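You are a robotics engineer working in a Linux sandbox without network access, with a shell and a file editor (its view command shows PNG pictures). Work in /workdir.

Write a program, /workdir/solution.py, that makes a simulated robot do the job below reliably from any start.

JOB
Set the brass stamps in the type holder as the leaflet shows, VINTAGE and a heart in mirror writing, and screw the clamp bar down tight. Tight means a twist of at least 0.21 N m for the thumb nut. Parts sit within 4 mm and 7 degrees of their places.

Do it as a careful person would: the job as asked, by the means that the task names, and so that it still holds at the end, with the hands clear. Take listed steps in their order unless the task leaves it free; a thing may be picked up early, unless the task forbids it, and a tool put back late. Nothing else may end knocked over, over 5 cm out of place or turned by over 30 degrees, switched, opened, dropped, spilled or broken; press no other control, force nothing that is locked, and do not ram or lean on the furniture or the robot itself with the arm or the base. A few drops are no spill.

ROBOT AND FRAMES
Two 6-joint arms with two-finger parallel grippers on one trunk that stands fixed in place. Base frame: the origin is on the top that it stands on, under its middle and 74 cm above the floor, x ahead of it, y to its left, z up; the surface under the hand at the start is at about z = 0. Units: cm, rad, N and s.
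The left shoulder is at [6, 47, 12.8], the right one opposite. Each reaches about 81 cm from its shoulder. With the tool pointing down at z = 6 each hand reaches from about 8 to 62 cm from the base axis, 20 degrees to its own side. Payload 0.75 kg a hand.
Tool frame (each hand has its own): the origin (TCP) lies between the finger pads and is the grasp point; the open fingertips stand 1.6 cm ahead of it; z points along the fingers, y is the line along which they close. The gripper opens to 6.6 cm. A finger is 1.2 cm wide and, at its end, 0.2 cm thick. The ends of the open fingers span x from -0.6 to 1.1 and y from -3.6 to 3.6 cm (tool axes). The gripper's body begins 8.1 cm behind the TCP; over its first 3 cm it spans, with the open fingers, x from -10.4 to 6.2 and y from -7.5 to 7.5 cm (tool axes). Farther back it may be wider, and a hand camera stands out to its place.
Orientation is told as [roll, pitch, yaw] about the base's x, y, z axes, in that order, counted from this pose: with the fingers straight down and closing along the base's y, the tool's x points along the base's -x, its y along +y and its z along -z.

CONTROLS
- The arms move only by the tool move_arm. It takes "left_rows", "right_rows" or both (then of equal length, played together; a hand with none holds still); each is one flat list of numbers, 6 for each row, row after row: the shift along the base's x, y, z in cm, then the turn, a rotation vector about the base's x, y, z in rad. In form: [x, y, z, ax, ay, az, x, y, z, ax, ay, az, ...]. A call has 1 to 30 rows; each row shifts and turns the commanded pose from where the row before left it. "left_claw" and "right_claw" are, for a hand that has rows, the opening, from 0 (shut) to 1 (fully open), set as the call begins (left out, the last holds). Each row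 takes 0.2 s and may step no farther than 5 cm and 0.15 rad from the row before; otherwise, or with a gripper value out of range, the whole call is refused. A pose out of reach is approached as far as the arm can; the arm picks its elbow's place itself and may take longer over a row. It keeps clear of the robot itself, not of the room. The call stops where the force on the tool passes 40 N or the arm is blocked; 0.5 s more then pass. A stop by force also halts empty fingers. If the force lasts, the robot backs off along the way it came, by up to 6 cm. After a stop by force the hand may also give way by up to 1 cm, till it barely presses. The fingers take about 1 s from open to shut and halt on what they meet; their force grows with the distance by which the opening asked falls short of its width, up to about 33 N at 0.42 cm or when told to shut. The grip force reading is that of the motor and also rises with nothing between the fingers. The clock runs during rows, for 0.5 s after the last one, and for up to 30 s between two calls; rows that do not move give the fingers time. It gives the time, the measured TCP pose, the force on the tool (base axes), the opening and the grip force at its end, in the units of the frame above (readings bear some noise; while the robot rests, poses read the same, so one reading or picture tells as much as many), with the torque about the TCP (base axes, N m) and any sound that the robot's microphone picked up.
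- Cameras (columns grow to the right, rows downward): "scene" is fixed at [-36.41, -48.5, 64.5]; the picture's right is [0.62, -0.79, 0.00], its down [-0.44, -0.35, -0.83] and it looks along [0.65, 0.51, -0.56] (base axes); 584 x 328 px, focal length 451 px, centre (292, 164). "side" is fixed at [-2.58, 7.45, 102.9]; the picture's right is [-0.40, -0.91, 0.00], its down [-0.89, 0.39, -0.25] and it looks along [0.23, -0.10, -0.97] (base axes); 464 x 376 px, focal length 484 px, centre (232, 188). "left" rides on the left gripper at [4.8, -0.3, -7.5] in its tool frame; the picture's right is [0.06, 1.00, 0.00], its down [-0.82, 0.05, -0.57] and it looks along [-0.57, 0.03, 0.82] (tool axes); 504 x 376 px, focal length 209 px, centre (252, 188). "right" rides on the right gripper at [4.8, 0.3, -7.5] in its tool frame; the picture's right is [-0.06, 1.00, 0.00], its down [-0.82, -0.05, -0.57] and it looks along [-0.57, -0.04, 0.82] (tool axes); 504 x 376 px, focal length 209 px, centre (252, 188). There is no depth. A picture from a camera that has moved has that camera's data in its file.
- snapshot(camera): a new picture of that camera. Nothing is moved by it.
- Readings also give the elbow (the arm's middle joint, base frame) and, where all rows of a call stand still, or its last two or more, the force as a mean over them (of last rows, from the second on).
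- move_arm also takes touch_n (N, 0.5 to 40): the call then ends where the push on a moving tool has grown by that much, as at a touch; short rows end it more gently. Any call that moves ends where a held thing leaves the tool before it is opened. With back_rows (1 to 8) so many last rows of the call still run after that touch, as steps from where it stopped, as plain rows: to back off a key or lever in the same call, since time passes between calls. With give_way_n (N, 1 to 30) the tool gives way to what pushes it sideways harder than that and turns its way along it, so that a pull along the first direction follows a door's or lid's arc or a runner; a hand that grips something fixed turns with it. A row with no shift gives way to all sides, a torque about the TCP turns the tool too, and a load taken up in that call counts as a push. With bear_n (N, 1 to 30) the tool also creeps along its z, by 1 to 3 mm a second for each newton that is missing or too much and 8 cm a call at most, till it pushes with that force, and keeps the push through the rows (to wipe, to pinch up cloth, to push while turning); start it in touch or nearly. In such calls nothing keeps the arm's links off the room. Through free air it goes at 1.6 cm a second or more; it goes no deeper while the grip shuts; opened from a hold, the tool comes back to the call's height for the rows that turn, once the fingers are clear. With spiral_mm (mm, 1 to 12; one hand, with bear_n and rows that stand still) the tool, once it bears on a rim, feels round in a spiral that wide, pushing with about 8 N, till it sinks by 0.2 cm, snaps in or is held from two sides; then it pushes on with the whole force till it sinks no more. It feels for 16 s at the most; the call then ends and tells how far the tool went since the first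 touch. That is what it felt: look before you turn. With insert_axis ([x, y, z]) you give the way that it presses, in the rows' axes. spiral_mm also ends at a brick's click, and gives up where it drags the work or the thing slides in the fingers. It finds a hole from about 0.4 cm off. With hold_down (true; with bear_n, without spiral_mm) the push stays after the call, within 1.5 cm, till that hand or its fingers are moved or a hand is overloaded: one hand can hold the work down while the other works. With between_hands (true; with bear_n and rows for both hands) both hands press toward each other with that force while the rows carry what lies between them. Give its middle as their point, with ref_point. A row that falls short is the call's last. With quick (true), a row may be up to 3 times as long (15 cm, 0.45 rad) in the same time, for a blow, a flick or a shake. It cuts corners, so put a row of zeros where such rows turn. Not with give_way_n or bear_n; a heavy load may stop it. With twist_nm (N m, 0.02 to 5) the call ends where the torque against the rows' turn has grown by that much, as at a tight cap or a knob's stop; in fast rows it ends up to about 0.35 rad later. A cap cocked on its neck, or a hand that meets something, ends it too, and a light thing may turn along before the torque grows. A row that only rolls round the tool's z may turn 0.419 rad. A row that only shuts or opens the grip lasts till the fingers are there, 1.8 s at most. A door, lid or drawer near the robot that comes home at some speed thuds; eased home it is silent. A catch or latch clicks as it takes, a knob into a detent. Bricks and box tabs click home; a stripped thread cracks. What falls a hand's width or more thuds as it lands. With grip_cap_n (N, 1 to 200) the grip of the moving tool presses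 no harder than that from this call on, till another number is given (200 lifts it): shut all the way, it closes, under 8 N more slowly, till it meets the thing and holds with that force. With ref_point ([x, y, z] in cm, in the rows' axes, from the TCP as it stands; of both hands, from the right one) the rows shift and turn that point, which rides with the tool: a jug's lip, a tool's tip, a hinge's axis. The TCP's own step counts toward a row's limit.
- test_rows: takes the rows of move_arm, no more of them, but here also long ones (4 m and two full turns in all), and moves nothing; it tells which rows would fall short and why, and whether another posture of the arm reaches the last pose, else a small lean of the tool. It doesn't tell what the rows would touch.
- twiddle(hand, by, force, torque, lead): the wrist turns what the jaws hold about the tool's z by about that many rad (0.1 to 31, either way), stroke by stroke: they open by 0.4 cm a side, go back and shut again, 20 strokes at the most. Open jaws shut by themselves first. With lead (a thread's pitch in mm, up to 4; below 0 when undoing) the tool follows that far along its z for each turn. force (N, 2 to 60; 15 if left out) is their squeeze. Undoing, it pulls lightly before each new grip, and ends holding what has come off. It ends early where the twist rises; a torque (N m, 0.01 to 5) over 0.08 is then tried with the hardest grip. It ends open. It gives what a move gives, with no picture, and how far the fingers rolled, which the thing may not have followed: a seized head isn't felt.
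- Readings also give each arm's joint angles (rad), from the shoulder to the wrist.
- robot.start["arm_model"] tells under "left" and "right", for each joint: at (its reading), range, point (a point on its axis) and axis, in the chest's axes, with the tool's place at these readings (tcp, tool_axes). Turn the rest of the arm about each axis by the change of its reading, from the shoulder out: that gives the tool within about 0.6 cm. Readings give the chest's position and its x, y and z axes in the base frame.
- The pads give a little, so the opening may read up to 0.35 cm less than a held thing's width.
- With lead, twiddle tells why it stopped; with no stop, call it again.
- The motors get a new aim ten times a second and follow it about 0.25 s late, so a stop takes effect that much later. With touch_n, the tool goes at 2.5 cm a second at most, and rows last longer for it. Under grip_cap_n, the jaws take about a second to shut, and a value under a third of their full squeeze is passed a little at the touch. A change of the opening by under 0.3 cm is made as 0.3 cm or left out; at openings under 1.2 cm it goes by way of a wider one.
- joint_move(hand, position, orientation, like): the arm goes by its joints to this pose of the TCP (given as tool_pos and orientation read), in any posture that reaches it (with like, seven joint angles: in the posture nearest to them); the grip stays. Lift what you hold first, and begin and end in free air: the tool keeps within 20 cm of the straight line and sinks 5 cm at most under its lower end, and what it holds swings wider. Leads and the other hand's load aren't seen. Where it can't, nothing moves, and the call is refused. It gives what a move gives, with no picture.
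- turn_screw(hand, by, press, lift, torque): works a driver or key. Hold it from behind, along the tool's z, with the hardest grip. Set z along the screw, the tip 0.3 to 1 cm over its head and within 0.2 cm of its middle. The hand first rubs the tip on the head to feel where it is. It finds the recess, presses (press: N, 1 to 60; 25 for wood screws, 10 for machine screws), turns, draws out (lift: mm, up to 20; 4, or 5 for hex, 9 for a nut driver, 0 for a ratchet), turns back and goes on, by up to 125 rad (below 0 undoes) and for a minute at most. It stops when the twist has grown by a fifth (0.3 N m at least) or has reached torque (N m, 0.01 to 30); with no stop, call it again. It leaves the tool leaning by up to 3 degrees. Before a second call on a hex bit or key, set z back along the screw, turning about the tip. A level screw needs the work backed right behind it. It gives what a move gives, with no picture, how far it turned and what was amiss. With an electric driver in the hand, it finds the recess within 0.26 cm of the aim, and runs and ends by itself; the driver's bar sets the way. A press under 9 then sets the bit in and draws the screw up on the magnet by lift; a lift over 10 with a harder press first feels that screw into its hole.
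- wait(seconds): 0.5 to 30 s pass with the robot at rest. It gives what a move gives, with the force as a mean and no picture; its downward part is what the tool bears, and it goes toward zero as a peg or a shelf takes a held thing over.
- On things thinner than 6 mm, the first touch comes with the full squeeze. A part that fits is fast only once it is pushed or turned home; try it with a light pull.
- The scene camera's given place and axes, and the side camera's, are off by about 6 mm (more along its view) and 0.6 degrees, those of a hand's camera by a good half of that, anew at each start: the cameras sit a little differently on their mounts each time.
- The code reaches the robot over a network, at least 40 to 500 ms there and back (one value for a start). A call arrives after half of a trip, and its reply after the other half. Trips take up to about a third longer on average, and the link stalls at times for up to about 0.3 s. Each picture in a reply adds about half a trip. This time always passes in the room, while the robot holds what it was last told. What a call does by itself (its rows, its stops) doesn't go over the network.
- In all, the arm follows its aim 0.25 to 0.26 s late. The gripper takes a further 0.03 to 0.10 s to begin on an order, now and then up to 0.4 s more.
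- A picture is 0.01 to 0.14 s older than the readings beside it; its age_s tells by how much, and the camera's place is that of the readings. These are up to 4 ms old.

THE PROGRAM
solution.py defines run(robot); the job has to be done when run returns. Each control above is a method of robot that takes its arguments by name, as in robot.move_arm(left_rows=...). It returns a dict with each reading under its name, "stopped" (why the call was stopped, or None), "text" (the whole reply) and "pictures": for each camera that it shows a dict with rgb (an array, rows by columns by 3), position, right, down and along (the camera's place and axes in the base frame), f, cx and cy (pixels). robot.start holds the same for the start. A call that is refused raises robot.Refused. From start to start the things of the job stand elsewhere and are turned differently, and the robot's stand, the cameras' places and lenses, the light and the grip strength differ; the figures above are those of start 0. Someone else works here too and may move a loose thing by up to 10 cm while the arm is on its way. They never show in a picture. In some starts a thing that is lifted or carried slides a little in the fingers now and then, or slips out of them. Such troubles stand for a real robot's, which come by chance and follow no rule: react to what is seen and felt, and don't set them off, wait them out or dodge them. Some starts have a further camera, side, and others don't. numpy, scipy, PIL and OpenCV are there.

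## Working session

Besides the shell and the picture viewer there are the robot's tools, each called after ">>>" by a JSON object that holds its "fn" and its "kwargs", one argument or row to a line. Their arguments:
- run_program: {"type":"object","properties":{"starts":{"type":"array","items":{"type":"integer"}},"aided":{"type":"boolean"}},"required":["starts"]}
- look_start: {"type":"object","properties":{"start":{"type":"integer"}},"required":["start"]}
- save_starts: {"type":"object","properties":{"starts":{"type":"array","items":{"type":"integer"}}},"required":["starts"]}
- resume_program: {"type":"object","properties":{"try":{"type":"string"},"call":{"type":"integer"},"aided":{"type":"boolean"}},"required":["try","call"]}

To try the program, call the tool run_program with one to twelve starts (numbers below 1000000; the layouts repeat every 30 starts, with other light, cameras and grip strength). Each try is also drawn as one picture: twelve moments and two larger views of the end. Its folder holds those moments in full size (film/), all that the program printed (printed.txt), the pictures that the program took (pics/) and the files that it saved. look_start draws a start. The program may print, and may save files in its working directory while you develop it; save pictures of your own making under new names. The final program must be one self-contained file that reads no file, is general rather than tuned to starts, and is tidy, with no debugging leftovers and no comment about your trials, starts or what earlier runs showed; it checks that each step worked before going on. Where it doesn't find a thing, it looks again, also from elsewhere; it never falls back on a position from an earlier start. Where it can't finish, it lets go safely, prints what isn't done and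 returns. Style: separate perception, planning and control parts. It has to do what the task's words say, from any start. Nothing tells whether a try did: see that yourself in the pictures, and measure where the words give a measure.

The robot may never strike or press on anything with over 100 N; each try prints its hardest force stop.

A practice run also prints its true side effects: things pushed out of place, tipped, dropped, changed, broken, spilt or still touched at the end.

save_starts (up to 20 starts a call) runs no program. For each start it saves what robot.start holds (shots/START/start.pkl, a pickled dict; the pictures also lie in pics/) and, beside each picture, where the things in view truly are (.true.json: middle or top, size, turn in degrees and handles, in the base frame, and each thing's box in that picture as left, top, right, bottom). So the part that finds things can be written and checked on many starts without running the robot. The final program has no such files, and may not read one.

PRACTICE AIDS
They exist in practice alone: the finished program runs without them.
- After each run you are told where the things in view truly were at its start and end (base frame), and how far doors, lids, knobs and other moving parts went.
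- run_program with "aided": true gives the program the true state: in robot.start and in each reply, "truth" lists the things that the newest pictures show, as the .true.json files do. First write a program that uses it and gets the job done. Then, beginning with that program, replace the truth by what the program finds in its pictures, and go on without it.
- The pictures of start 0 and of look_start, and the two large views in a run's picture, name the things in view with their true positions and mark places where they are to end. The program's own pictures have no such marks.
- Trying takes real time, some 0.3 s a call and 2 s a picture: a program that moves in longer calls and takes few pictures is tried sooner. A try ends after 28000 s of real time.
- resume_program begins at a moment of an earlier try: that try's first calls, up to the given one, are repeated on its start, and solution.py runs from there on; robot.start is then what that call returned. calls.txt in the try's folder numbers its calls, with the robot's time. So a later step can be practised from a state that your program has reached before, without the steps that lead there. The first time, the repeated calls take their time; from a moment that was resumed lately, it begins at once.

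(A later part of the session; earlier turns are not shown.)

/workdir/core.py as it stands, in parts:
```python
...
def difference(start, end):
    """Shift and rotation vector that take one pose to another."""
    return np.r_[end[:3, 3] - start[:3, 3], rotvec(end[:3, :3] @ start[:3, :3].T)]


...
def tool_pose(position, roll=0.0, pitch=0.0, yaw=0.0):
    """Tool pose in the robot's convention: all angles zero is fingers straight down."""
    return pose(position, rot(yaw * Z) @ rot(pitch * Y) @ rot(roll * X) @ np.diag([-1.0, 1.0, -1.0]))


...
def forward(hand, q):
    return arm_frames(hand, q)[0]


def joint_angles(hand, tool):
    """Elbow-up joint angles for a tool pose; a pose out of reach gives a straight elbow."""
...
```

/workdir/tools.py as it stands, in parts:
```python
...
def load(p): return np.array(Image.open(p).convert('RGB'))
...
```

>>> {"fn": "run_program", "kwargs": {
  "starts": [0,1,2,4,5,8,9,11,12,15,20,23],
  "aided": true
}}

```text
start 0: the program ran to its end; ended at 363 s after 179 calls; force stops 0; side effects: none; picture: runs/005_start0/film.png
truly, at the start (base frame, cm): type holder middle [21.0, 5.5, 2.6], turned -90.0 degrees; letter v stamp middle [29.6, 20.5, 2.3], turned -176.0 degrees; letter i stamp middle [15.6, -21.8, 2.3], turned -9.0 degrees; letter n stamp middle [28.6, -28.8, 2.3], turned 141.0 degrees; letter t stamp middle [34.6, -13.2, 2.3], turned 75.0 degrees; letter a stamp middle [14.6, -3.0, 2.3], turned -165.0 degrees; letter g stamp middle [36.0, -0.4, 2.3], turned -28.0 degrees; letter e stamp middle [16.0, -25.6, 2.3], turned 12.0 degrees; heart stamp middle [28.0, 11.0, 2.3], turned 102.0 degrees; blue clamp bar middle [35.1, 34.0, 1.1], turned 177.0 degrees; thumb nut middle [39.0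, 26.9, 1.2], turned -171.0 degrees; letter l stamp middle [32.5, -9.5, 2.3], turned -94.0 degrees; letter h stamp middle [32.5, 14.0, 2.3], turned -90.0 degrees; leaflet middle [48.5, 2.0, 13.3], turned -90.0 degrees; type board middle [24.0, 2.0, 0.6], turned -90.0 degrees
truly, at the end (base frame, cm): type holder middle [21.0, 5.5, 2.6], turned -90.0 degrees; letter v stamp middle [29.6, 20.5, 2.3], turned -176.0 degrees; letter i stamp middle [15.6, -21.8, 2.3], turned -9.0 degrees; letter n stamp middle [28.6, -28.8, 2.3], turned 141.0 degrees; letter t stamp middle [34.6, -13.2, 2.3], turned 75.0 degrees; letter a stamp middle [14.6, -3.0, 2.3], turned -165.0 degrees; letter g stamp middle [36.0, -0.4, 2.3], turned -28.0 degrees; letter e stamp middle [16.0, -25.6, 2.3], turned 12.0 degrees; heart stamp middle [28.0, 11.0, 2.3], turned 102.0 degrees; blue clamp bar middle [35.1, 34.0, 1.1], turned 177.0 degrees; thumb nut middle [39.0, 26.9, 1.2], turned -171.0 degrees; letter h stamp middle [32.5, 14.0, 2.3], turned -90.0 degrees; letter l stamp middle [32.5, -9.5, 2.3], turned -94.0 degrees
left [0.0067 0.0113 0.0039 0.0024 0.0046 0.0098]
right [0.0073 0.0104 0.0083 0.0015 0.0016 0.0048]

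start 1: the program ran to its end; ended at 316 s after 182 calls; force stops 0; side effects: none; picture: runs/005_start1/film.png
truly, at the start (base frame, cm): type holder middle [20.1, 0.5, 2.6], turned -89.0 degrees; letter v stamp middle [33.2, 4.6, 2.3], turned 176.0 degrees; letter i stamp middle [17.6, -26.1, 2.3], turned 155.0 degrees; letter n stamp middle [11.3, -12.9, 2.3], turned -68.0 degrees; letter t stamp middle [36.1, -24.5, 2.3], turned 1.0 degrees; letter a stamp middle [16.0, -32.7, 2.3], turned -62.0 degrees; letter g stamp middle [31.7, -24.8, 2.3], turned -72.0 degrees; letter e stamp middle [13.4, -18.7, 2.3], turned 152.0 degrees; heart stamp middle [33.7, -10.8, 2.3], turned -89.0 degrees; blue clamp bar middle [37.3, 24.6, 1.4], turned 68.0 degrees; thumb nut middle [29.4, 29.0, 1.3], turned -40.0 degrees; letter h stamp middle [31.4, 9.2, 2.3], turned -89.0 degrees; type board middle [23.1, -3.0, 0.6], turned -89.0 degrees; letter l stamp middle [31.8, -14.3, 2.3], turned -93.0 degrees; leaflet middle [48.5, -3.0, 13.3], turned -90.0 degrees
truly, at the end (base frame, cm): type holder middle [20.1, 0.5, 2.6], turned -89.0 degrees; letter v stamp middle [33.2, 4.6, 2.3], turned 176.0 degrees; letter i stamp middle [17.6, -26.1, 2.3], turned 155.0 degrees; letter n stamp middle [11.3, -12.9, 2.3], turned -68.0 degrees; letter t stamp middle [36.1, -24.5, 2.3], turned 1.0 degrees; letter a stamp middle [16.0, -32.7, 2.3], turned -62.0 degrees; letter g stamp middle [31.7, -24.8, 2.3], turned -72.0 degrees; letter e stamp middle [13.4, -18.7, 2.3], turned 152.0 degrees; heart stamp middle [33.7, -10.8, 2.3], turned -89.0 degrees; blue clamp bar middle [37.3, 24.6, 1.4], turned 68.0 degrees; thumb nut middle [29.4, 29.0, 1.3], turned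 -40.0 degrees; letter l stamp middle [31.8, -14.3, 2.3], turned -93.0 degrees; leaflet middle [34.9, 84.0, 13.3], turned -90.0 degrees; letter h stamp middle [31.4, 9.2, 2.3], turned -89.0 degrees
left [0.0053 0.0095 0.0067 0.0026 0.0035 0.0056]
right [0.0033 0.008  0.0095 0.0021 0.001  0.0081]

start 2: the program ran to its end; ended at 281 s after 171 calls; force stops 0; side effects: none; picture: runs/005_start2/film.png
truly, at the start (base frame, cm): type holder middle [26.0, 0.5, 2.6], turned -90.0 degrees; letter v stamp middle [32.5, 7.8, 2.3], turned 144.0 degrees; letter i stamp middle [25.8, -34.7, 1.2], turned -95.0 degrees; letter n stamp middle [35.9, -31.2, 2.3], turned 159.0 degrees; letter t stamp middle [36.3, -1.6, 2.3], turned 96.0 degrees; letter a stamp middle [15.3, -26.4, 2.3], turned 56.0 degrees; letter g stamp middle [32.9, -14.5, 2.3], turned 5.0 degrees; letter e stamp middle [32.2, -22.0, 2.3], turned 153.0 degrees; heart stamp middle [37.8, 13.2, 2.3], turned 153.0 degrees; blue clamp bar middle [18.1, -4.1, 1.6], turned -112.0 degrees; thumb nut middle [40.5, 29.1, 1.2], turned -37.0 degrees; letter h stamp middle [37.5, 9.0, 2.3], turned -90.0 degrees; letter l stamp middle [37.5, -14.5, 2.3], turned -94.0 degrees; type board middle [29.0, -3.0, 0.6], turned -90.0 degrees; leaflet middle [54.2, -2.2, 13.3], turned -91.0 degrees
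truly, at the end (base frame, cm): type holder middle [26.0, 0.5, 2.6], turned -90.0 degrees; letter v stamp middle [32.5, 7.8, 2.3], turned 144.0 degrees; letter i stamp middle [25.8, -34.7, 1.2], turned -95.0 degrees; letter n stamp middle [35.9, -31.2, 2.3], turned 159.0 degrees; letter t stamp middle [36.3, -1.6, 2.3], turned 96.0 degrees; letter a stamp middle [15.3, -26.4, 2.3], turned 56.0 degrees; letter g stamp middle [34.8, -7.0, 2.3], turned 12.0 degrees; letter e stamp middle [32.2, -22.0, 2.3], turned 153.0 degrees; heart stamp middle [37.8, 13.2, 2.3], turned 153.0 degrees; blue clamp bar middle [18.1, -4.1, 1.6], turned -112.0 degrees; thumb nut middle [40.5, 29.1, 1.2], turned -37.0 degrees; letter l stamp middle [37.5, -14.5, 2.3], turned -94.0 degrees; leaflet middle [39.9, 84.0, 13.3], turned -90.0 degrees; letter h stamp middle [37.5, 9.0, 2.3], turned -90.0 degrees
left [0.0063 0.0082 0.0083 0.0019 0.001  0.0047]
right [0.0053 0.0073 0.0079 0.003  0.0014 0.0038]

start 4: the program ran to its end; ended at 311 s after 186 calls; force stops 0; side effects: none; picture: runs/005_start4/film.png
truly, at the start (base frame, cm): type holder middle [17.8, 2.7, 2.6], turned -102.0 degrees; letter v stamp middle [38.3, 21.8, 2.3], turned 88.0 degrees; letter i stamp middle [45.5, -24.2, 1.1], turned 81.0 degrees; letter n stamp middle [29.8, -1.6, 2.3], turned 25.0 degrees; letter t stamp middle [33.2, 4.6, 2.3], turned 115.0 degrees; letter a stamp middle [15.3, -19.8, 2.3], turned 83.0 degrees; letter g stamp middle [34.6, -17.2, 2.3], turned -148.0 degrees; letter e stamp middle [26.1, -27.5, 2.3], turned 132.0 degrees; heart stamp middle [34.4, -0.3, 2.3], turned -150.0 degrees; blue clamp bar middle [27.5, 32.8, 1.6], turned -5.0 degrees; thumb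 nut middle [31.7, 21.0, 1.7], turned 158.0 degrees; letter h stamp middle [37.5, 14.0, 2.3], turned -90.0 degrees; letter l stamp middle [37.5, -9.5, 2.3], turned -94.0 degrees; type board middle [29.0, 2.0, 0.6], turned -90.0 degrees; leaflet middle [53.7, 1.9, 13.3], turned -90.0 degrees
truly, at the end (base frame, cm): type holder middle [17.8, 2.7, 2.6], turned -102.0 degrees; letter v stamp middle [32.2, 16.1, 2.3], turned 93.0 degrees; letter i stamp middle [45.5, -24.2, 1.1], turned 81.0 degrees; letter n stamp middle [29.8, -1.6, 2.3], turned 25.0 degrees; letter t stamp middle [33.2, 4.6, 2.3], turned 115.0 degrees; letter a stamp middle [15.3, -19.8, 2.3], turned 83.0 degrees; letter g stamp middle [34.6, -17.2, 2.3], turned -148.0 degrees; letter e stamp middle [26.1, -27.5, 2.3], turned 132.0 degrees; heart stamp middle [34.4, -0.3, 2.3], turned -150.0 degrees; blue clamp bar middle [27.5, 32.8, 1.6], turned -5.0 degrees; thumb nut middle [31.7, 21.0, 1.7], turned 158.0 degrees; letter h stamp middle [37.5, 14.0, 2.3], turned -90.0 degrees; letter l stamp middle [37.5, -9.5, 2.3], turned -94.0 degrees
left [0.0054 0.0096 0.0086 0.0032 0.0031 0.0042]
right [0.0065 0.0103 0.0087 0.004  0.0023 0.004 ]

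start 5: the program ran to its end; ended at 367 s after 183 calls; force stops 0; side effects: none; picture: runs/005_start5/film.png
truly, at the start (base frame, cm): type holder middle [14.9, -10.0, 2.6], turned 78.0 degrees; letter v stamp middle [33.0, 15.6, 2.3], turned -171.0 degrees; letter i stamp middle [40.5, -26.9, 2.3], turned 141.0 degrees; letter n stamp middle [46.0, -30.0, 1.1], turned -93.0 degrees; letter t stamp middle [33.4, 6.8, 2.3], turned -60.0 degrees; letter a stamp middle [27.7, -20.0, 2.3], turned 10.0 degrees; letter g stamp middle [33.0, -18.3, 2.3], turned 175.0 degrees; letter e stamp middle [29.1, 0.6, 2.3], turned -55.0 degrees; heart stamp middle [35.8, -4.6, 2.3], turned 140.0 degrees; blue clamp bar middle [30.3, 26.6, 1.6], turned 128.0 degrees; thumb nut middle [22.2, 25.7, 1.7], turned 158.0 degrees; letter h stamp middle [37.5, 9.0, 2.3], turned -90.0 degrees; type board middle [29.0, -3.0, 0.6], turned -90.0 degrees; leaflet middle [53.5, -3.0, 13.3], turned -90.0 degrees; letter l stamp middle [37.5, -14.5, 2.3], turned -94.0 degrees
truly, at the end (base frame, cm): type holder middle [14.9, -10.0, 2.6], turned 78.0 degrees; letter v stamp middle [33.0, 15.6, 2.3], turned -171.0 degrees; letter i stamp middle [40.5, -26.9, 2.3], turned 141.0 degrees; letter n stamp middle [46.0, -30.0, 1.1], turned -93.0 degrees; letter t stamp middle [33.4, 6.8, 2.3], turned -60.0 degrees; letter a stamp middle [27.7, -20.0, 2.3], turned 10.0 degrees; letter g stamp middle [33.0, -18.3, 2.3], turned 175.0 degrees; letter e stamp middle [29.1, 0.6, 2.3], turned -55.0 degrees; heart stamp middle [35.8, -4.6, 2.3], turned 140.0 degrees; blue clamp bar middle [30.3, 26.6, 1.6], turned 128.0 degrees; thumb nut middle [22.2, 25.7, 1.7], turned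 158.0 degrees; letter l stamp middle [37.5, -14.5, 2.3], turned -94.0 degrees; leaflet middle [39.9, 84.0, 13.3], turned -90.0 degrees; letter h stamp middle [37.5, 9.0, 2.3], turned -90.0 degrees
left [0.0046 0.0088 0.0097 0.0047 0.001  0.003 ]
right [0.0039 0.0076 0.0102 0.0044 0.001  0.0049]

start 8: the program ran to its end; ended at 290 s after 178 calls; force stops 0; side effects: none; picture: runs/005_start8/film.png
truly, at the start (base frame, cm): type holder middle [29.9, -8.0, 2.6], turned 93.0 degrees; letter v stamp middle [41.7, -4.0, 2.3], turned 169.0 degrees; letter i stamp middle [21.6, -20.4, 2.3], turned -140.0 degrees; letter n stamp middle [35.5, -41.3, 0.9], turned 136.0 degrees; letter t stamp middle [42.8, -9.3, 2.3], turned 8.0 degrees; letter a stamp middle [25.5, -38.4, 2.3], turned 47.0 degrees; letter g stamp middle [37.6, -3.6, 2.3], turned -73.0 degrees; letter e stamp middle [36.5, -16.3, 2.3], turned -150.0 degrees; heart stamp middle [38.9, -25.4, 2.3], turned 37.0 degrees; blue clamp bar middle [42.0, 14.5, 1.6], turned -86.0 degrees; thumb nut middle [37.7, 23.8, 1.3], turned -177.0 degrees; letter l stamp middle [42.5, -19.5, 2.3], turned -94.0 degrees; letter h stamp middle [42.5, 4.0, 2.3], turned -90.0 degrees; type board middle [34.0, -8.0, 0.6], turned -90.0 degrees; leaflet middle [58.6, -8.4, 13.3], turned -90.0 degrees
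truly, at the end (base frame, cm): type holder middle [29.9, -8.0, 2.6], turned 93.0 degrees; letter v stamp middle [41.7, -4.0, 2.3], turned 169.0 degrees; letter i stamp middle [21.6, -20.4, 2.3], turned -140.0 degrees; letter n stamp middle [35.5, -41.3, 0.9], turned 136.0 degrees; letter t stamp middle [42.8, -9.3, 2.3], turned 8.0 degrees; letter a stamp middle [25.5, -38.4, 2.3], turned 47.0 degrees; letter g stamp middle [37.6, -3.6, 2.3], turned -73.0 degrees; letter e stamp middle [36.5, -16.3, 2.3], turned -150.0 degrees; heart stamp middle [38.9, -25.4, 2.3], turned 37.0 degrees; blue clamp bar middle [42.0, 14.5, 1.6], turned -86.0 degrees; thumb nut middle [37.7, 23.8, 1.3], turned -177.0 degrees; letter l stamp middle [42.5, -19.5, 2.3], turned -94.0 degrees; leaflet middle [44.9, 79.0, 13.3], turned -90.0 degrees; type board middle [34.0, -8.0, 0.6], turned -90.0 degrees
left [0.0036 0.0091 0.0087 0.0031 0.0012 0.0062]
right [0.0073 0.0081 0.0095 0.0015 0.0013 0.009 ]

start 9: the program ran to its end; ended at 322 s after 174 calls; force stops 0; side effects: none; picture: runs/005_start9/film.png
truly, at the start (base frame, cm): type holder middle [18.3, 11.5, 2.6], turned 94.0 degrees; letter v stamp middle [32.8, -4.2, 2.3], turned 112.0 degrees; letter i stamp middle [26.4, -24.5, 2.3], turned -159.0 degrees; letter n stamp middle [26.4, -15.7, 2.3], turned 180.0 degrees; letter t stamp middle [38.9, 1.0, 2.3], turned 88.0 degrees; letter a stamp middle [39.2, -22.2, 2.3], turned 171.0 degrees; letter g stamp middle [39.5, 6.5, 2.3], turned 162.0 degrees; letter e stamp middle [18.5, -21.8, 2.3], turned -158.0 degrees; heart stamp middle [34.8, 8.8, 2.3], turned -122.0 degrees; blue clamp bar middle [36.0, 33.4, 1.5], turned 104.0 degrees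; thumb nut middle [34.3, 24.0, 1.7], turned -178.0 degrees; letter l stamp middle [37.5, -9.5, 2.3], turned -94.0 degrees; type board middle [29.0, 2.0, 0.6], turned -90.0 degrees; leaflet middle [54.1, -0.3, 13.3], turned -90.0 degrees; letter h stamp middle [37.5, 14.0, 2.3], turned -90.0 degrees
truly, at the end (base frame, cm): type holder middle [18.3, 11.5, 2.6], turned 94.0 degrees; letter v stamp middle [32.8, -4.2, 2.3], turned 112.0 degrees; letter i stamp middle [26.4, -24.5, 2.3], turned -159.0 degrees; letter n stamp middle [26.4, -15.7, 2.3], turned 180.0 degrees; letter t stamp middle [38.9, 1.0, 2.3], turned 88.0 degrees; letter a stamp middle [39.2, -22.2, 2.3], turned 171.0 degrees; letter g stamp middle [39.5, 6.5, 2.3], turned 162.0 degrees; letter e stamp middle [18.5, -21.8, 2.3], turned -158.0 degrees; heart stamp middle [34.8, 8.8, 2.3], turned -122.0 degrees; blue clamp bar middle [36.0, 33.4, 1.5], turned 104.0 degrees; thumb nut middle [34.3, 24.0, 1.7], turned -178.0 degrees; letter h stamp middle [37.5, 14.0, 2.3], turned -90.0 degrees; letter l stamp middle [37.5, -9.5, 2.3], turned -94.0 degrees
left [0.0034 0.009  0.0069 0.0045 0.0021 0.0054]
right [0.0031 0.0097 0.007  0.0031 0.0039 0.0049]

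start 11: the program ran to its end; ended at 339 s after 179 calls; force stops 0; side effects: none; picture: runs/005_start11/film.png
truly, at the start (base frame, cm): type holder middle [26.0, 10.5, 2.6], turned -90.0 degrees; letter v stamp middle [33.3, -3.1, 2.3], turned -158.0 degrees; letter i stamp middle [25.3, -21.2, 2.3], turned -168.0 degrees; letter n stamp middle [15.7, -4.7, 2.3], turned -97.0 degrees; letter t stamp middle [40.5, -0.5, 2.3], turned 4.0 degrees; letter a stamp middle [45.0, -20.7, 1.1], turned 69.0 degrees; letter g stamp middle [40.0, -12.1, 2.3], turned 135.0 degrees; letter e stamp middle [20.1, -19.0, 2.3], turned -114.0 degrees; heart stamp middle [33.7, 6.6, 2.3], turned -41.0 degrees; blue clamp bar middle [26.8, 33.4, 1.6], turned 161.0 degrees; thumb nut middle [38.8, 39.1, 1.2], turned 29.0 degrees; letter l stamp middle [37.5, -4.5, 2.3], turned -94.0 degrees; letter h stamp middle [37.5, 19.0, 2.3], turned -90.0 degrees; leaflet middle [53.5, 7.0, 13.3], turned -90.0 degrees; type board middle [29.0, 7.0, 0.6], turned -90.0 degrees
truly, at the end (base frame, cm): type holder middle [26.0, 10.5, 2.6], turned -90.0 degrees; letter v stamp middle [33.3, -3.1, 2.3], turned -158.0 degrees; letter i stamp middle [25.3, -21.2, 2.3], turned -168.0 degrees; letter n stamp middle [15.7, -4.7, 2.3], turned -97.0 degrees; letter t stamp middle [40.5, -0.5, 2.3], turned 4.0 degrees; letter a stamp middle [45.0, -20.7, 1.1], turned 69.0 degrees; letter g stamp middle [40.0, -12.1, 2.3], turned 135.0 degrees; letter e stamp middle [20.1, -19.0, 2.3], turned -114.0 degrees; heart stamp middle [33.7, 6.6, 2.3], turned -41.0 degrees; blue clamp bar middle [26.8, 33.4, 1.6], turned 161.0 degrees; thumb nut middle [38.8, 39.1, 1.2], turned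 29.0 degrees; letter h stamp middle [37.5, 19.0, 2.3], turned -90.0 degrees; type board middle [29.0, 7.0, 0.6], turned -90.0 degrees
left [0.003  0.0096 0.0078 0.0045 0.001  0.0047]
right [0.0029 0.0083 0.0087 0.0012 0.001  0.0045]

start 12: the program ran to its end; ended at 312 s after 180 calls; force stops 0; side effects: none; picture: runs/005_start12/film.png
truly, at the start (base frame, cm): type holder middle [21.7, 9.1, 2.6], turned -95.0 degrees; letter v stamp middle [41.1, -15.9, 2.3], turned -164.0 degrees; letter i stamp middle [14.2, -22.3, 1.2], turned 177.0 degrees; letter n stamp middle [28.8, -26.6, 2.3], turned -148.0 degrees; letter t stamp middle [32.6, -9.8, 2.3], turned -18.0 degrees; letter a stamp middle [15.5, -27.7, 2.3], turned 95.0 degrees; letter g stamp middle [35.8, -21.1, 2.3], turned 68.0 degrees; letter e stamp middle [21.5, -36.0, 0.8], turned 169.0 degrees; heart stamp middle [40.6, -8.6, 2.3], turned 164.0 degrees; blue clamp bar middle [37.0, 19.5, 1.6], turned -86.0 degrees; thumb nut middle [29.9, 25.9, 1.7], turned 171.0 degrees; letter h stamp middle [37.5, 9.0, 2.3], turned -90.0 degrees; letter l stamp middle [37.5, -14.5, 2.3], turned -94.0 degrees; type board middle [29.0, -3.0, 0.6], turned -90.0 degrees; leaflet middle [53.5, -3.0, 13.3], turned -90.0 degrees
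truly, at the end (base frame, cm): type holder middle [21.7, 9.1, 2.6], turned -95.0 degrees; letter v stamp middle [41.1, -15.9, 2.3], turned -164.0 degrees; letter i stamp middle [14.2, -22.3, 1.2], turned 177.0 degrees; letter n stamp middle [28.8, -26.6, 2.3], turned -148.0 degrees; letter t stamp middle [32.6, -9.8, 2.3], turned -18.0 degrees; letter a stamp middle [15.5, -27.7, 2.3], turned 95.0 degrees; letter g stamp middle [29.4, -14.0, 2.3], turned 66.0 degrees; letter e stamp middle [21.5, -36.0, 0.8], turned 169.0 degrees; heart stamp middle [40.6, -8.6, 2.3], turned 164.0 degrees; blue clamp bar middle [37.0, 19.5, 1.6], turned -86.0 degrees; thumb nut middle [29.9, 25.9, 1.7], turned 171.0 degrees; letter l stamp middle [37.5, -14.5, 2.3], turned -94.0 degrees; leaflet middle [39.9, 84.0, 13.3], turned -90.0 degrees; letter h stamp middle [37.5, 9.0, 2.3], turned -90.0 degrees
left [0.0069 0.0085 0.0073 0.0021 0.0026 0.0058]
right [0.0054 0.0072 0.0106 0.0019 0.001  0.0048]

start 15: the program ran to its end; ended at 317 s after 183 calls; force stops 0; side effects: none; picture: runs/005_start15/film.png
truly, at the start (base frame, cm): type holder middle [21.0, 5.5, 2.6], turned -90.0 degrees; letter v stamp middle [35.3, 8.2, 2.3], turned 104.0 degrees; letter i stamp middle [37.6, -21.5, 2.3], turned -62.0 degrees; letter n stamp middle [24.6, -14.0, 2.3], turned 130.0 degrees; letter t stamp middle [31.1, 18.7, 2.3], turned 25.0 degrees; letter a stamp middle [29.0, -31.7, 1.1], turned 164.0 degrees; letter g stamp middle [28.4, 10.4, 2.3], turned -14.0 degrees; letter e stamp middle [15.1, -2.0, 2.3], turned -83.0 degrees; heart stamp middle [36.0, 2.0, 2.3], turned -109.0 degrees; blue clamp bar middle [32.7, 30.1, 1.6], turned -111.0 degrees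; thumb nut middle [14.3, 16.8, 1.7], turned -62.0 degrees; letter l stamp middle [32.5, -9.5, 2.3], turned -94.0 degrees; leaflet middle [48.5, 2.0, 13.3], turned -90.0 degrees; type board middle [24.0, 2.0, 0.6], turned -90.0 degrees; letter h stamp middle [32.5, 14.0, 2.3], turned -90.0 degrees
truly, at the end (base frame, cm): type holder middle [21.0, 5.5, 2.6], turned -90.0 degrees; letter v stamp middle [35.3, 8.2, 2.3], turned 104.0 degrees; letter i stamp middle [37.6, -21.5, 2.3], turned -62.0 degrees; letter n stamp middle [24.6, -14.0, 2.3], turned 130.0 degrees; letter t stamp middle [31.1, 18.7, 2.3], turned 25.0 degrees; letter a stamp middle [29.0, -31.7, 1.1], turned 164.0 degrees; letter g stamp middle [28.4, 10.4, 2.3], turned -14.0 degrees; letter e stamp middle [15.1, -2.0, 2.3], turned -83.0 degrees; heart stamp middle [36.0, 2.0, 2.3], turned -109.0 degrees; blue clamp bar middle [32.7, 30.1, 1.6], turned -111.0 degrees; thumb nut middle [14.3, 16.8, 1.7], turned -62.0 degrees; letter h stamp middle [32.5, 14.0, 2.3], turned -90.0 degrees; letter l stamp middle [32.5, -9.5, 2.3], turned -94.0 degrees
left [0.0057 0.0076 0.0095 0.0043 0.0011 0.005 ]
right [0.0044 0.0102 0.0044 0.0044 0.0042 0.0021]

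start 20: the program ran to its end; ended at 317 s after 186 calls; force stops 0; side effects: none; picture: runs/005_start20/film.png
truly, at the start (base frame, cm): type holder middle [31.0, 0.5, 2.6], turned -90.0 degrees; letter v stamp middle [38.3, 0.8, 2.3], turned 34.0 degrees; letter i stamp middle [45.7, -37.1, 0.6], turned 177.0 degrees; letter n stamp middle [26.8, -22.7, 2.3], turned 72.0 degrees; letter t stamp middle [45.0, -22.9, 2.3], turned 61.0 degrees; letter a stamp middle [33.2, -35.9, 1.1], turned -66.0 degrees; letter g stamp middle [37.6, -15.8, 2.3], turned 60.0 degrees; letter e stamp middle [21.8, -11.1, 2.3], turned -151.0 degrees; heart stamp middle [42.8, -5.8, 2.3], turned 174.0 degrees; blue clamp bar middle [46.2, 28.4, 1.5], turned -56.0 degrees; thumb nut middle [20.8, -1.1, 1.7], turned -73.0 degrees; type board middle [34.0, -3.0, 0.6], turned -90.0 degrees; letter h stamp middle [42.5, 9.0, 2.3], turned -90.0 degrees; letter l stamp middle [42.5, -14.5, 2.3], turned -94.0 degrees; leaflet middle [58.5, -3.0, 13.3], turned -90.0 degrees
truly, at the end (base frame, cm): type holder middle [31.0, 0.5, 2.6], turned -90.0 degrees; letter v stamp middle [38.3, 0.8, 2.3], turned 34.0 degrees; letter i stamp middle [45.7, -37.1, 0.6], turned 177.0 degrees; letter n stamp middle [26.8, -22.7, 2.3], turned 72.0 degrees; letter t stamp middle [45.0, -22.9, 2.3], turned 61.0 degrees; letter a stamp middle [33.2, -35.9, 1.1], turned -66.0 degrees; letter g stamp middle [37.6, -15.8, 2.3], turned 60.0 degrees; letter e stamp middle [21.8, -11.1, 2.3], turned -151.0 degrees; heart stamp middle [42.8, -5.8, 2.3], turned 174.0 degrees; blue clamp bar middle [46.2, 28.4, 1.5], turned -56.0 degrees; thumb nut middle [20.8, -1.1, 1.7], turned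 -73.0 degrees; letter l stamp middle [42.5, -14.5, 2.3], turned -94.0 degrees; letter h stamp middle [42.5, 9.0, 2.3], turned -90.0 degrees; leaflet middle [44.9, 84.0, 13.3], turned -90.0 degrees
left [0.0055 0.0088 0.0067 0.0016 0.0026 0.0053]
right [0.0048 0.0089 0.0102 0.0033 0.0014 0.0052]

start 23: the program ran to its end; ended at 325 s after 176 calls; force stops 0; side effects: none; picture: runs/005_start23/film.png
truly, at the start (base frame, cm): type holder middle [20.1, -3.2, 2.6], turned 114.0 degrees; letter v stamp middle [35.3, -0.5, 2.3], turned 86.0 degrees; letter i stamp middle [32.2, -27.7, 2.3], turned -15.0 degrees; letter n stamp middle [15.1, -30.4, 2.3], turned 157.0 degrees; letter t stamp middle [32.7, 6.9, 2.3], turned -123.0 degrees; letter a stamp middle [27.7, -41.6, 1.1], turned 12.0 degrees; letter g stamp middle [41.2, -23.8, 2.3], turned 102.0 degrees; letter e stamp middle [19.0, -22.2, 2.3], turned 146.0 degrees; heart stamp middle [34.3, -10.6, 2.3], turned -174.0 degrees; blue clamp bar middle [33.6, 17.8, 1.6], turned -151.0 degrees; thumb nut middle [23.0, 21.4, 1.7], turned 69.0 degrees; letter h stamp middle [37.5, 4.0, 2.3], turned -90.0 degrees; letter l stamp middle [37.5, -19.5, 2.3], turned -94.0 degrees; type board middle [29.0, -8.0, 0.6], turned -90.0 degrees; leaflet middle [54.2, -9.6, 13.3], turned -92.0 degrees
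truly, at the end (base frame, cm): type holder middle [20.1, -3.2, 2.6], turned 114.0 degrees; letter v stamp middle [35.3, -0.5, 2.3], turned 86.0 degrees; letter i stamp middle [32.2, -27.7, 2.3], turned -15.0 degrees; letter n stamp middle [15.1, -30.4, 2.3], turned 157.0 degrees; letter t stamp middle [32.7, 6.9, 2.3], turned -123.0 degrees; letter a stamp middle [27.7, -41.6, 1.1], turned 12.0 degrees; letter g stamp middle [41.2, -23.8, 2.3], turned 102.0 degrees; letter e stamp middle [19.0, -22.2, 2.3], turned 146.0 degrees; heart stamp middle [34.3, -10.6, 2.3], turned -174.0 degrees; blue clamp bar middle [33.6, 17.8, 1.6], turned -151.0 degrees; thumb nut middle [23.0, 21.4, 1.7], turned 69.0 degrees; letter l stamp middle [37.5, -19.5, 2.3], turned -94.0 degrees; type board middle [29.0, -8.0, 0.6], turned -90.0 degrees
left [0.0072 0.0093 0.008  0.0028 0.0023 0.0077]
right [0.004  0.0094 0.0087 0.0037 0.001  0.0051]
```

```bash
cd /workdir && cat > tmp/m1.py <<'EOF'
import sys; sys.path.insert(0,'/workdir')
from core import *; import pickle
np.set_printoptions(precision=1,suppress=True,linewidth=200)
allgo=[];seq=[]
for s in (0,1,2,4,5,8,9,11,12,15,20,23):
    S,L,_=pickle.load(open(f'runs/005_start{s}/log.pkl','rb'))
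    for name,kw,e,note in L:
        if name=='move_arm' and note and note[0] in('go','settle') and note[1]:
            k,tag,h,q,q0,side=note
            q1=joint_angles(h,tool_pose(e[h+'_tool_pos'],*e[h+'_orientation'])); d=difference(forward(h,q1),forward(h,q))
            if s in(0,): print(k[:2],h[0],'want',(q-q0)*1e3,'side',side,'left',(q-q1)*1e3,'cart mm',d[:3]*10,len(kw[h+'_rows'])//6)
            if k=='go': seq.append([])
            seq[-1].append(np.linalg.norm(d[:3])*10)
for k in range(5):
    v=[x[k] for x in seq if len(x)>k and len(x)>1]; print(k,len(v),np.percentile(v,[25,50,75,90,100]))
EOF
python3 tmp/m1.py
```

```text
go l want [-1164.1   740.8  -379.7     7.3  -367.7  1121.7] side [ 1. -1.  1.  1.  1.  1.] left [-10.3 -19.   -1.6  13.5 -10.1 -26.6] cart mm [-0.3 -3.7  7.9] 25
se l want [-10.3 -19.   -1.6  13.5 -10.1 -26.6] side [-1.  1. -1.  1.  1.  1.] left [ 0.1 -6.6  8.5  0.3  1.8 12. ] cart mm [-0.9  2.6  0.3] 3
se l want [ 0.1 -6.6  8.5  0.3  1.8 12. ] side [-1. -1. -1.  1. -1. -1.] left [ 0.6  4.8  0.   0.4 -1.2 -9.5] cart mm [ 0.3  0.  -1.9] 3
se l want [ 0.6  4.8  0.   0.4 -1.2 -9.5] side [-1. -1.  1.  1.  1.  1.] left [ 2.3 -5.2 -1.7 -3.  -2.7  6.6] cart mm [ 0.8 -1.1  2.5] 3
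se l want [ 2.3 -5.2 -1.7 -3.  -2.7  6.6] side [-1.  1.  1.  1.  1. -1.] left [-4.2  1.1 -0.5  1.3  5.7 -2.6] cart mm [-1.7  0.4 -0.3] 3
go l want [   64.8   -38.9    56.2     1.3   -11.  -3073.6] side [ 1. -1. -1. -1. -1.  1.] left [ -0.3 -25.4  47.7   3.1 -69.4   4. ] cart mm [ 0.2  0.6 -3.5] 28
go l want [ -18.8   34.4  -37.6    3.1  -43.9 1555.5] side [ 1. -1.  1. -1. -1. -1.] left [ -3.6  -9.    1.7  15.7 -12.5 -22.5] cart mm [ 2.2 -1.5  3.1] 16
go l want [ -38.   -89.5  115.8   15.7  -46.  3086.3] side [-1.  1. -1.  1. -1.  1.] left [  3.6 -26.7  47.8  -3.5 -60.1   5.7] cart mm [-0.2  2.5 -3.1] 28
go l want [  378.1  -120.9   184.4    -3.5  -102.4 -5170.4] side [-1. -1.  1.  1. -1.  1.] left [  120.9   -37.3    54.7    -1.4   -56.8 -1596.1] cart mm [28.5 30.7 -1.8] 30
go l want [  378.1  -120.9   184.4    -3.5  -102.4 -5170.4] side [-1. -1.  1.  1. -1.  1.] left [-12.1  -6.8   9.5  15.8 -10.5  -8.5] cart mm [-1.5 -0.3 -0.2] 14
se l want [-12.1  -6.8   9.5  15.8 -10.5  -8.5] side [ 1. -1.  1. -1. -1. -1.] left [ 4.7 -4.9  5.1  1.7 -5.   2.7] cart mm [1.1 1.7 0.3] 3
se l want [ 4.7 -4.9  5.1  1.7 -5.   2.7] side [-1. -1.  1.  1. -1. -1.] left [ 0.9  4.7 -7.9 -5.1  8.9 11. ] cart mm [ 0.1 -0.9  0.5] 3
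se l want [ 0.9  4.7 -7.9 -5.1  8.9 11. ] side [ 1. -1.  1.  1. -1. -1.] left [ -5.2  -2.6  -7.3   5.2  -7.3 -15.7] cart mm [ 2.2 -3.5  2.8] 3
se l want [ -5.2  -2.6  -7.3   5.2  -7.3 -15.7] side [ 1.  1. -1. -1.  1.  1.] left [4.5 3.8 0.3 2.6 7.8 9.1] cart mm [ 0.3  2.7 -1.4] 3
go l want [-165.7  255.  -353.3    2.6  110.2 1275.9] side [-1. -1. -1.  1. -1. -1.] left [ -8.2 -14.5  10.5  11.7 -22.1 -16.8] cart mm [-0.1 -2.2  3.2] 14
se l want [ -8.2 -14.5  10.5  11.7 -22.1 -16.8] side [-1.  1. -1.  1.  1.  1.] left [-3.  -1.   4.9  8.5 10.2 -1.4] cart mm [-1.7  3.1 -1. ] 3
se l want [-3.  -1.   4.9  8.5 10.2 -1.4] side [-1. -1.  1.  1. -1. -1.] left [ 4.4  3.1 -6.2 -6.1  1.8  2.3] cart mm [ 1.4 -0.8  0.4] 3
se l want [ 4.4  3.1 -6.2 -6.1  1.8  2.3] side [-1. -1.  1.  1.  1. -1.] left [-5.9  0.4 -5.3  4.1 -5.8  4.3] cart mm [ 0.1 -3.3  1.3] 3
se l want [-5.9  0.4 -5.3  4.1 -5.8  4.3] side [ 1.  1. -1. -1.  1. -1.] left [  2.1  -4.8   6.6  -0.9   1.7 -15.9] cart mm [-0.6  2.2  0.2] 3
go l want [ 524.  -408.4  589.1   -0.9 -177.2  659.6] side [-1.  1. -1.  1. -1.  1.] left [ -5.1  21.3  11.1  14.3 -12.7  -8.2] cart mm [-1.7  2.  -9. ] 10
se l want [ -5.1  21.3  11.1  14.3 -12.7  -8.2] side [ 1. -1.  1.  1. -1.  1.] left [ 1.8 -6.8 -1.5  9.   0.1  3.3] cart mm [1.7 1.5 2.3] 3
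se l want [ 1.8 -6.8 -1.5  9.   0.1  3.3] side [-1.  1.  1.  1. -1. -1.] left [-6.2  4.2 -2.   0.7  0.5  4.6] cart mm [-0.4 -1.6 -0.7] 3
se l want [-6.2  4.2 -2.   0.7  0.5  4.6] side [ 1. -1. -1.  1. -1. -1.] left [ 5.4 -6.1 -1.4 -4.5  0.4 -9.1] cart mm [1.  0.4 2.1] 3
se l want [ 5.4 -6.1 -1.4 -4.5  0.4 -9.1] side [-1.  1. -1.  1. -1.  1.] left [-2.1  7.6  0.5  3.6 -0.1 14.2] cart mm [-0.5  0.3 -2.3] 3
go l want [ -11.7   11.9   -4.3    3.6    0.5 3147.8] side [ 1. -1. -1. -1. -1. -1.] left [  2.7 -22.4  15.3  -2.  -23.6 -11.1] cart mm [0.6 0.2 2.5] 28
go l want [   55.    -44.7    40.     -2.    -26.  -4672. ] side [-1.  1. -1.  1. -1.  1.] left [    8.3   -23.9    38.      1.3   -50.7 -1106.5] cart mm [-0.9  3.2 -3.1] 30
go l want [   55.    -44.7    40.     -2.    -26.  -4672. ] side [-1.  1. -1.  1. -1.  1.] left [-18.    1.1  19.2  22.8 -31.  -20.3] cart mm [-1.1 -0.7 -5.3] 10
go l want [-110.8   43.   -27.7   22.8  -26.  3030. ] side [ 1. -1.  1. -1. -1. -1.] left [  5.1 -18.2   5.2  -2.5 -11.7  -4.1] cart mm [1.8 0.2 4. ] 28
go l want [-178.3  100.6 -142.7   -2.5   17.3 -481. ] side [-1.  1. -1.  1. -1.  1.] left [ 7.3 -2.6 -2.5 -6.1 -5.7 20.1] cart mm [ 2.5 -0.3  1.5] 5
se l want [ 7.3 -2.6 -2.5 -6.1 -5.7 20.1] side [-1.  1. -1. -1.  1. -1.] left [ -9.9   1.6   5.7   2.8  -0.6 -19.5] cart mm [-3.3 -0.9 -2. ] 3
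se l want [ -9.9   1.6   5.7   2.8  -0.6 -19.5] side [ 1. -1. -1. -1. -1.  1.] left [ 0.5 -1.6  3.2 -3.6  3.3 10.1] cart mm [-1.6  0.8 -0.3] 3
se l want [ 0.5 -1.6  3.2 -3.6  3.3 10.1] side [-1.  1.  1.  1. -1. -1.] left [ 2.1  9.  -3.5  3.1 -4.7 -6.6] cart mm [ 2.1 -0.1 -2.1] 3
se l want [ 2.1  9.  -3.5  3.1 -4.7 -6.6] side [-1. -1.  1. -1.  1.  1.] left [ 0.4 -9.8 -0.2 -8.2  0.1 16.4] cart mm [-0.4 -1.3  3.3] 3
go l want [   67.5   -60.7    63.5    -8.2   -12.6 -3056.6] side [ 1.  1. -1.  1. -1. -1.] left [  6.9 -24.   40.3  -4.8 -54.5   7.3] cart mm [-0.8  2.3 -2.9] 28
go l want [ -13.4   -9.5   22.4   -4.8  -51.1 1557. ] side [ 1. -1.  1. -1. -1. -1.] left [ -2.9  -3.5   6.6  13.3 -11.1 -17.6] cart mm [ 0.9  1.1 -0.6] 16
go l want [ -30.7   17.6  -19.8   13.3   -5.8 3097.8] side [-1. -1.  1. -1. -1.  1.] left [ -3.1 -25.2  14.   -2.2 -25.4  -5.3] cart mm [ 0.3 -2.   4.6] 28
go l want [ -246.1   241.1  -398.2    -2.2   120.5 -2446.2] side [-1.  1. -1.  1. -1.  1.] left [  5.3 -29.   35.2 -13.7 -56.7  15.3] cart mm [ 0.7 -1.6  2.3] 22
se l want [  5.3 -29.   35.2 -13.7 -56.7  15.3] side [-1.  1. -1. -1.  1. -1.] left [ 2.5 -4.7 12.7 -6.7  2.3  6. ] cart mm [-2.7  3.2 -1.6] 3
se l want [ 2.5 -4.7 12.7 -6.7  2.3  6. ] side [ 1. -1.  1. -1. -1.  1.] left [-3.6  3.2 -3.8  3.9 -3.4 -6. ] cart mm [ 0.4 -1.9 -0.3] 3
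se l want [-3.6  3.2 -3.8  3.9 -3.4 -6. ] side [ 1. -1.  1. -1.  1.  1.] left [ 7.4 -2.9  0.8 -4.2 -1.6 16. ] cart mm [2.  1.2 1. ] 3
se l want [ 7.4 -2.9  0.8 -4.2 -1.6 16. ] side [-1.  1. -1.  1. -1. -1.] left [-5.5  1.3  0.2  2.3  6.9 -8.3] cart mm [-2.4  0.  -0.6] 3
go r want [ 1198.6   316.9   144.7   -14.1  -463.2 -2603.4] side [-1. -1.  1. -1.  1. -1.] left [ 109.    77.   -25.5  -15.   -83.7 -302.9] cart mm [-13.7  30.  -12.5] 30
go r want [ 1198.6   316.9   144.7   -14.1  -463.2 -2603.4] side [-1. -1.  1. -1.  1. -1.] left [ 10.1 -25.1  16.8  -5.8 -29.8   8.6] cart mm [-1.1  1.6  2. ] 5
se r want [ 10.1 -25.1  16.8  -5.8 -29.8   8.6] side [ 1.  1. -1. -1. -1. -1.] left [ 2.6 10.8 -1.  -1.8 -2.9  4. ] cart mm [-0.2  0.6 -2.5] 3
se r want [ 2.6 10.8 -1.  -1.8 -2.9  4. ] side [ 1. -1.  1. -1. -1.  1.] left [-5.3 -3.9 -3.8  1.9  6.6 -5.8] cart mm [ 1.  -0.2  2. ] 3
se r want [-5.3 -3.9 -3.8  1.9  6.6 -5.8] side [ 1.  1. -1. -1. -1.  1.] left [ 0.7  2.   2.6  0.  -4.6  4.2] cart mm [-0.2  0.  -1.2] 3
se r want [ 0.7  2.   2.6  0.  -4.6  4.2] side [-1. -1. -1. -1.  1. -1.] left [ 0.4 -6.4  0.5 -0.5  1.4  5.1] cart mm [-0.1 -0.2  1.5] 3
go r want [-595.5   66.8  -74.3   -0.5    3.  4920.9] side [ 1.  1.  1. -1. -1.  1.] left [-146.3   20.4  -25.9  -10.   -33.8 1357.7] cart mm [ 38.5 -21.6   1. ] 30
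go r want [-595.5   66.8  -74.3   -0.5    3.  4920.9] side [ 1.  1.  1. -1. -1.  1.] left [  8.1 -11.4   7.7 -22.  -16.6  15.6] cart mm [ 1.8 -0.7  1.1] 12
se r want [  8.1 -11.4   7.7 -22.  -16.6  15.6] side [-1.  1. -1. -1.  1.  1.] left [-2.3  3.5  0.1 -5.7  1.3  2.4] cart mm [ 0.6 -1.6 -1. ] 3
se r want [-2.3  3.5  0.1 -5.7  1.3  2.4] side [ 1. -1.  1. -1. -1.  1.] left [-0.9 -1.2 -4.1  4.9  6.7 -5.4] cart mm [-0.3  0.5  1.4] 3
se r want [-0.9 -1.2 -4.1  4.9  6.7 -5.4] side [-1.  1.  1. -1. -1.  1.] left [ 1.1  0.7  4.9  4.  -2.1  1.2] cart mm [-1.7  0.  -1.5] 3
se r want [ 1.1  0.7  4.9  4.  -2.1  1.2] side [-1. -1. -1.  1.  1. -1.] left [-3.5 -2.  -1.3 -5.6  1.1 10.2] cart mm [ 1.4 -1.4  0.9] 3
go r want [  274.2   423.3  -553.     -5.6   127.5 -4828. ] side [ 1.  1.  1.  1. -1. -1.] left [   48.5    93.2  -149.4     5.1    14.8 -1341.9] cart mm [ 9.7 44.6  3.3] 30
go r want [  274.2   423.3  -553.     -5.6   127.5 -4828. ] side [ 1.  1.  1.  1. -1. -1.] left [ -9.4 -14.5   8.7  18.9 -17.1 -27. ] cart mm [1.1 0.8 3.6] 12
se r want [ -9.4 -14.5   8.7  18.9 -17.1 -27. ] side [ 1.  1. -1. -1.  1. -1.] left [ 1.6 -4.8  5.5 -0.2 -4.3  2.9] cart mm [-0.9 -0.1  0.5] 3
se r want [ 1.6 -4.8  5.5 -0.2 -4.3  2.9] side [-1. -1.  1.  1. -1. -1.] left [-3.5  1.4  0.4 -1.7 -0.6  3.3] cart mm [ 1.4 -1.1 -0.7] 3
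se r want [-3.5  1.4  0.4 -1.7 -0.6  3.3] side [ 1. -1.  1.  1. -1. -1.] left [ 6.1  0.5 -5.1 -5.8  2.3 10.5] cart mm [-0.5  1.8  1.2] 3
se r want [ 6.1  0.5 -5.1 -5.8  2.3 10.5] side [-1.  1.  1.  1. -1. -1.] left [-3.8  0.4  6.2  3.7 -5.5 -8.9] cart mm [ 0.2 -1.2 -1.9] 3
go r want [ 422.4   78.4 -114.     3.7   36.7 4242.2] side [ 1.  1. -1. -1.  1.  1.] left [ 69.4 -10.4  11.4 -16.3 -57.6 645.1] cart mm [-24.3  15.2   1.1] 30
go r want [ 422.4   78.4 -114.     3.7   36.7 4242.2] side [ 1.  1. -1. -1.  1.  1.] left [ 13.5 -30.6  41.7 -27.8 -54.2  23.2] cart mm [-0.7 -0.2  1.7] 6
se r want [ 13.5 -30.6  41.7 -27.8 -54.2  23.2] side [ 1.  1. -1.  1.  1.  1.] left [ 0.9 -0.5 -7.1  0.   7.5  3.8] cart mm [-0.2  0.7  2.2] 3
se r want [ 0.9 -0.5 -7.1  0.   7.5  3.8] side [ 1. -1.  1. -1. -1.  1.] left [-0.9 -0.3  0.8  1.7 -2.9 -2.5] cart mm [ 0.2  0.3 -0.1] 3
go r want [-288.4  258.7 -431.2    1.7  170.1  458.7] side [ 1. -1. -1. -1.  1.  1.] left [-3.7 -4.4  7.  18.4 -5.  -0.9] cart mm [-1.8  0.4  0.2] 8
se r want [-3.7 -4.4  7.  18.4 -5.  -0.9] side [-1.  1. -1. -1.  1.  1.] left [-2.5 -6.3 10.5  4.  -7.1 -6.5] cart mm [ 0.  -1.   0.2] 3
se r want [-2.5 -6.3 10.5  4.  -7.1 -6.5] side [-1. -1.  1.  1. -1.  1.] left [  1.7  -0.7 -11.4  -6.5  11.8   2.5] cart mm [0.6 0.3 3.7] 3
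se r want [  1.7  -0.7 -11.4  -6.5  11.8   2.5] side [-1. -1.  1.  1. -1. -1.] left [-5.1  0.7  1.8  3.4 -1.3  2. ] cart mm [ 1.6 -1.1 -0.9] 3
se r want [-5.1  0.7  1.8  3.4 -1.3  2. ] side [ 1. -1. -1. -1.  1. -1.] left [ 3.9 -0.1 -0.2 -1.4 -4.9  4.7] cart mm [-1.   1.8  0.1] 3
go r want [   24.7  -881.5  1222.3    -1.4  -346.  -1151.3] side [-1. -1.  1.  1.  1. -1.] left [ 16.4  15.5  29.8 -36.  -46.   37.9] cart mm [  1.4  -2.5 -11.8] 12
se r want [ 16.4  15.5  29.8 -36.  -46.   37.9] side [ 1. -1.  1.  1. -1. -1.] left [10.  -6.  -0.2 -5.6 -3.4  2.6] cart mm [-0.8  1.6  1.5] 3
se r want [10.  -6.  -0.2 -5.6 -3.4  2.6] side [ 1.  1.  1. -1. -1.  1.] left [-1.1 10.3 -5.  -1.1  6.7 -0.7] cart mm [ 0.4 -0.2 -1.2] 3
se r want [-1.1 10.3 -5.  -1.1  6.7 -0.7] side [ 1. -1.  1. -1. -1.  1.] left [-1.5 -3.5 -0.9  2.8  0.1 -0. ] cart mm [0.1 0.5 1.1] 3
se r want [-1.5 -3.5 -0.9  2.8  0.1 -0. ] side [-1.  1. -1. -1.  1.  1.] left [ 1.5  3.5  2.4 -1.7 -3.3 -0.9] cart mm [-0.2 -0.2 -1.5] 3
go r want [-118.   621.2 -780.6   -1.7  162.   795.5] side [-1. -1. -1.  1.  1.  1.] left [ -2.5 -15.9  -0.9   5.4  -1.4  -2.7] cart mm [0.8 1.  7.3] 10
se r want [ -2.5 -15.9  -0.9   5.4  -1.4  -2.7] side [-1.  1. -1.  1.  1.  1.] left [-2.1 -6.9  7.6  5.6 -7.5 -6.2] cart mm [-0.4 -0.3  0.9] 3
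se r want [-2.1 -6.9  7.6  5.6 -7.5 -6.2] side [-1. -1. -1.  1.  1.  1.] left [-1.4 -0.5 -2.3  0.   2.9 -1.7] cart mm [ 0.6 -0.2  0.9] 3
se r want [-1.4 -0.5 -2.3  0.   2.9 -1.7] side [-1. -1.  1.  1. -1. -1.] left [ 2.2  0.7 -0.4 -4.1  0.8  5.2] cart mm [-0.2  0.1 -0.2] 3
0 155 [ 2.8  4.2  6.3  9.1 14.1]
1 155 [1.4 2.2 3.5 5.3 8.7]
2 151 [0.9 1.5 2.2 3.2 7.9]
3 134 [1.2 1.9 2.5 3.2 5.2]
4 126 [1.2 1.9 2.4 3.6 6.7]
```

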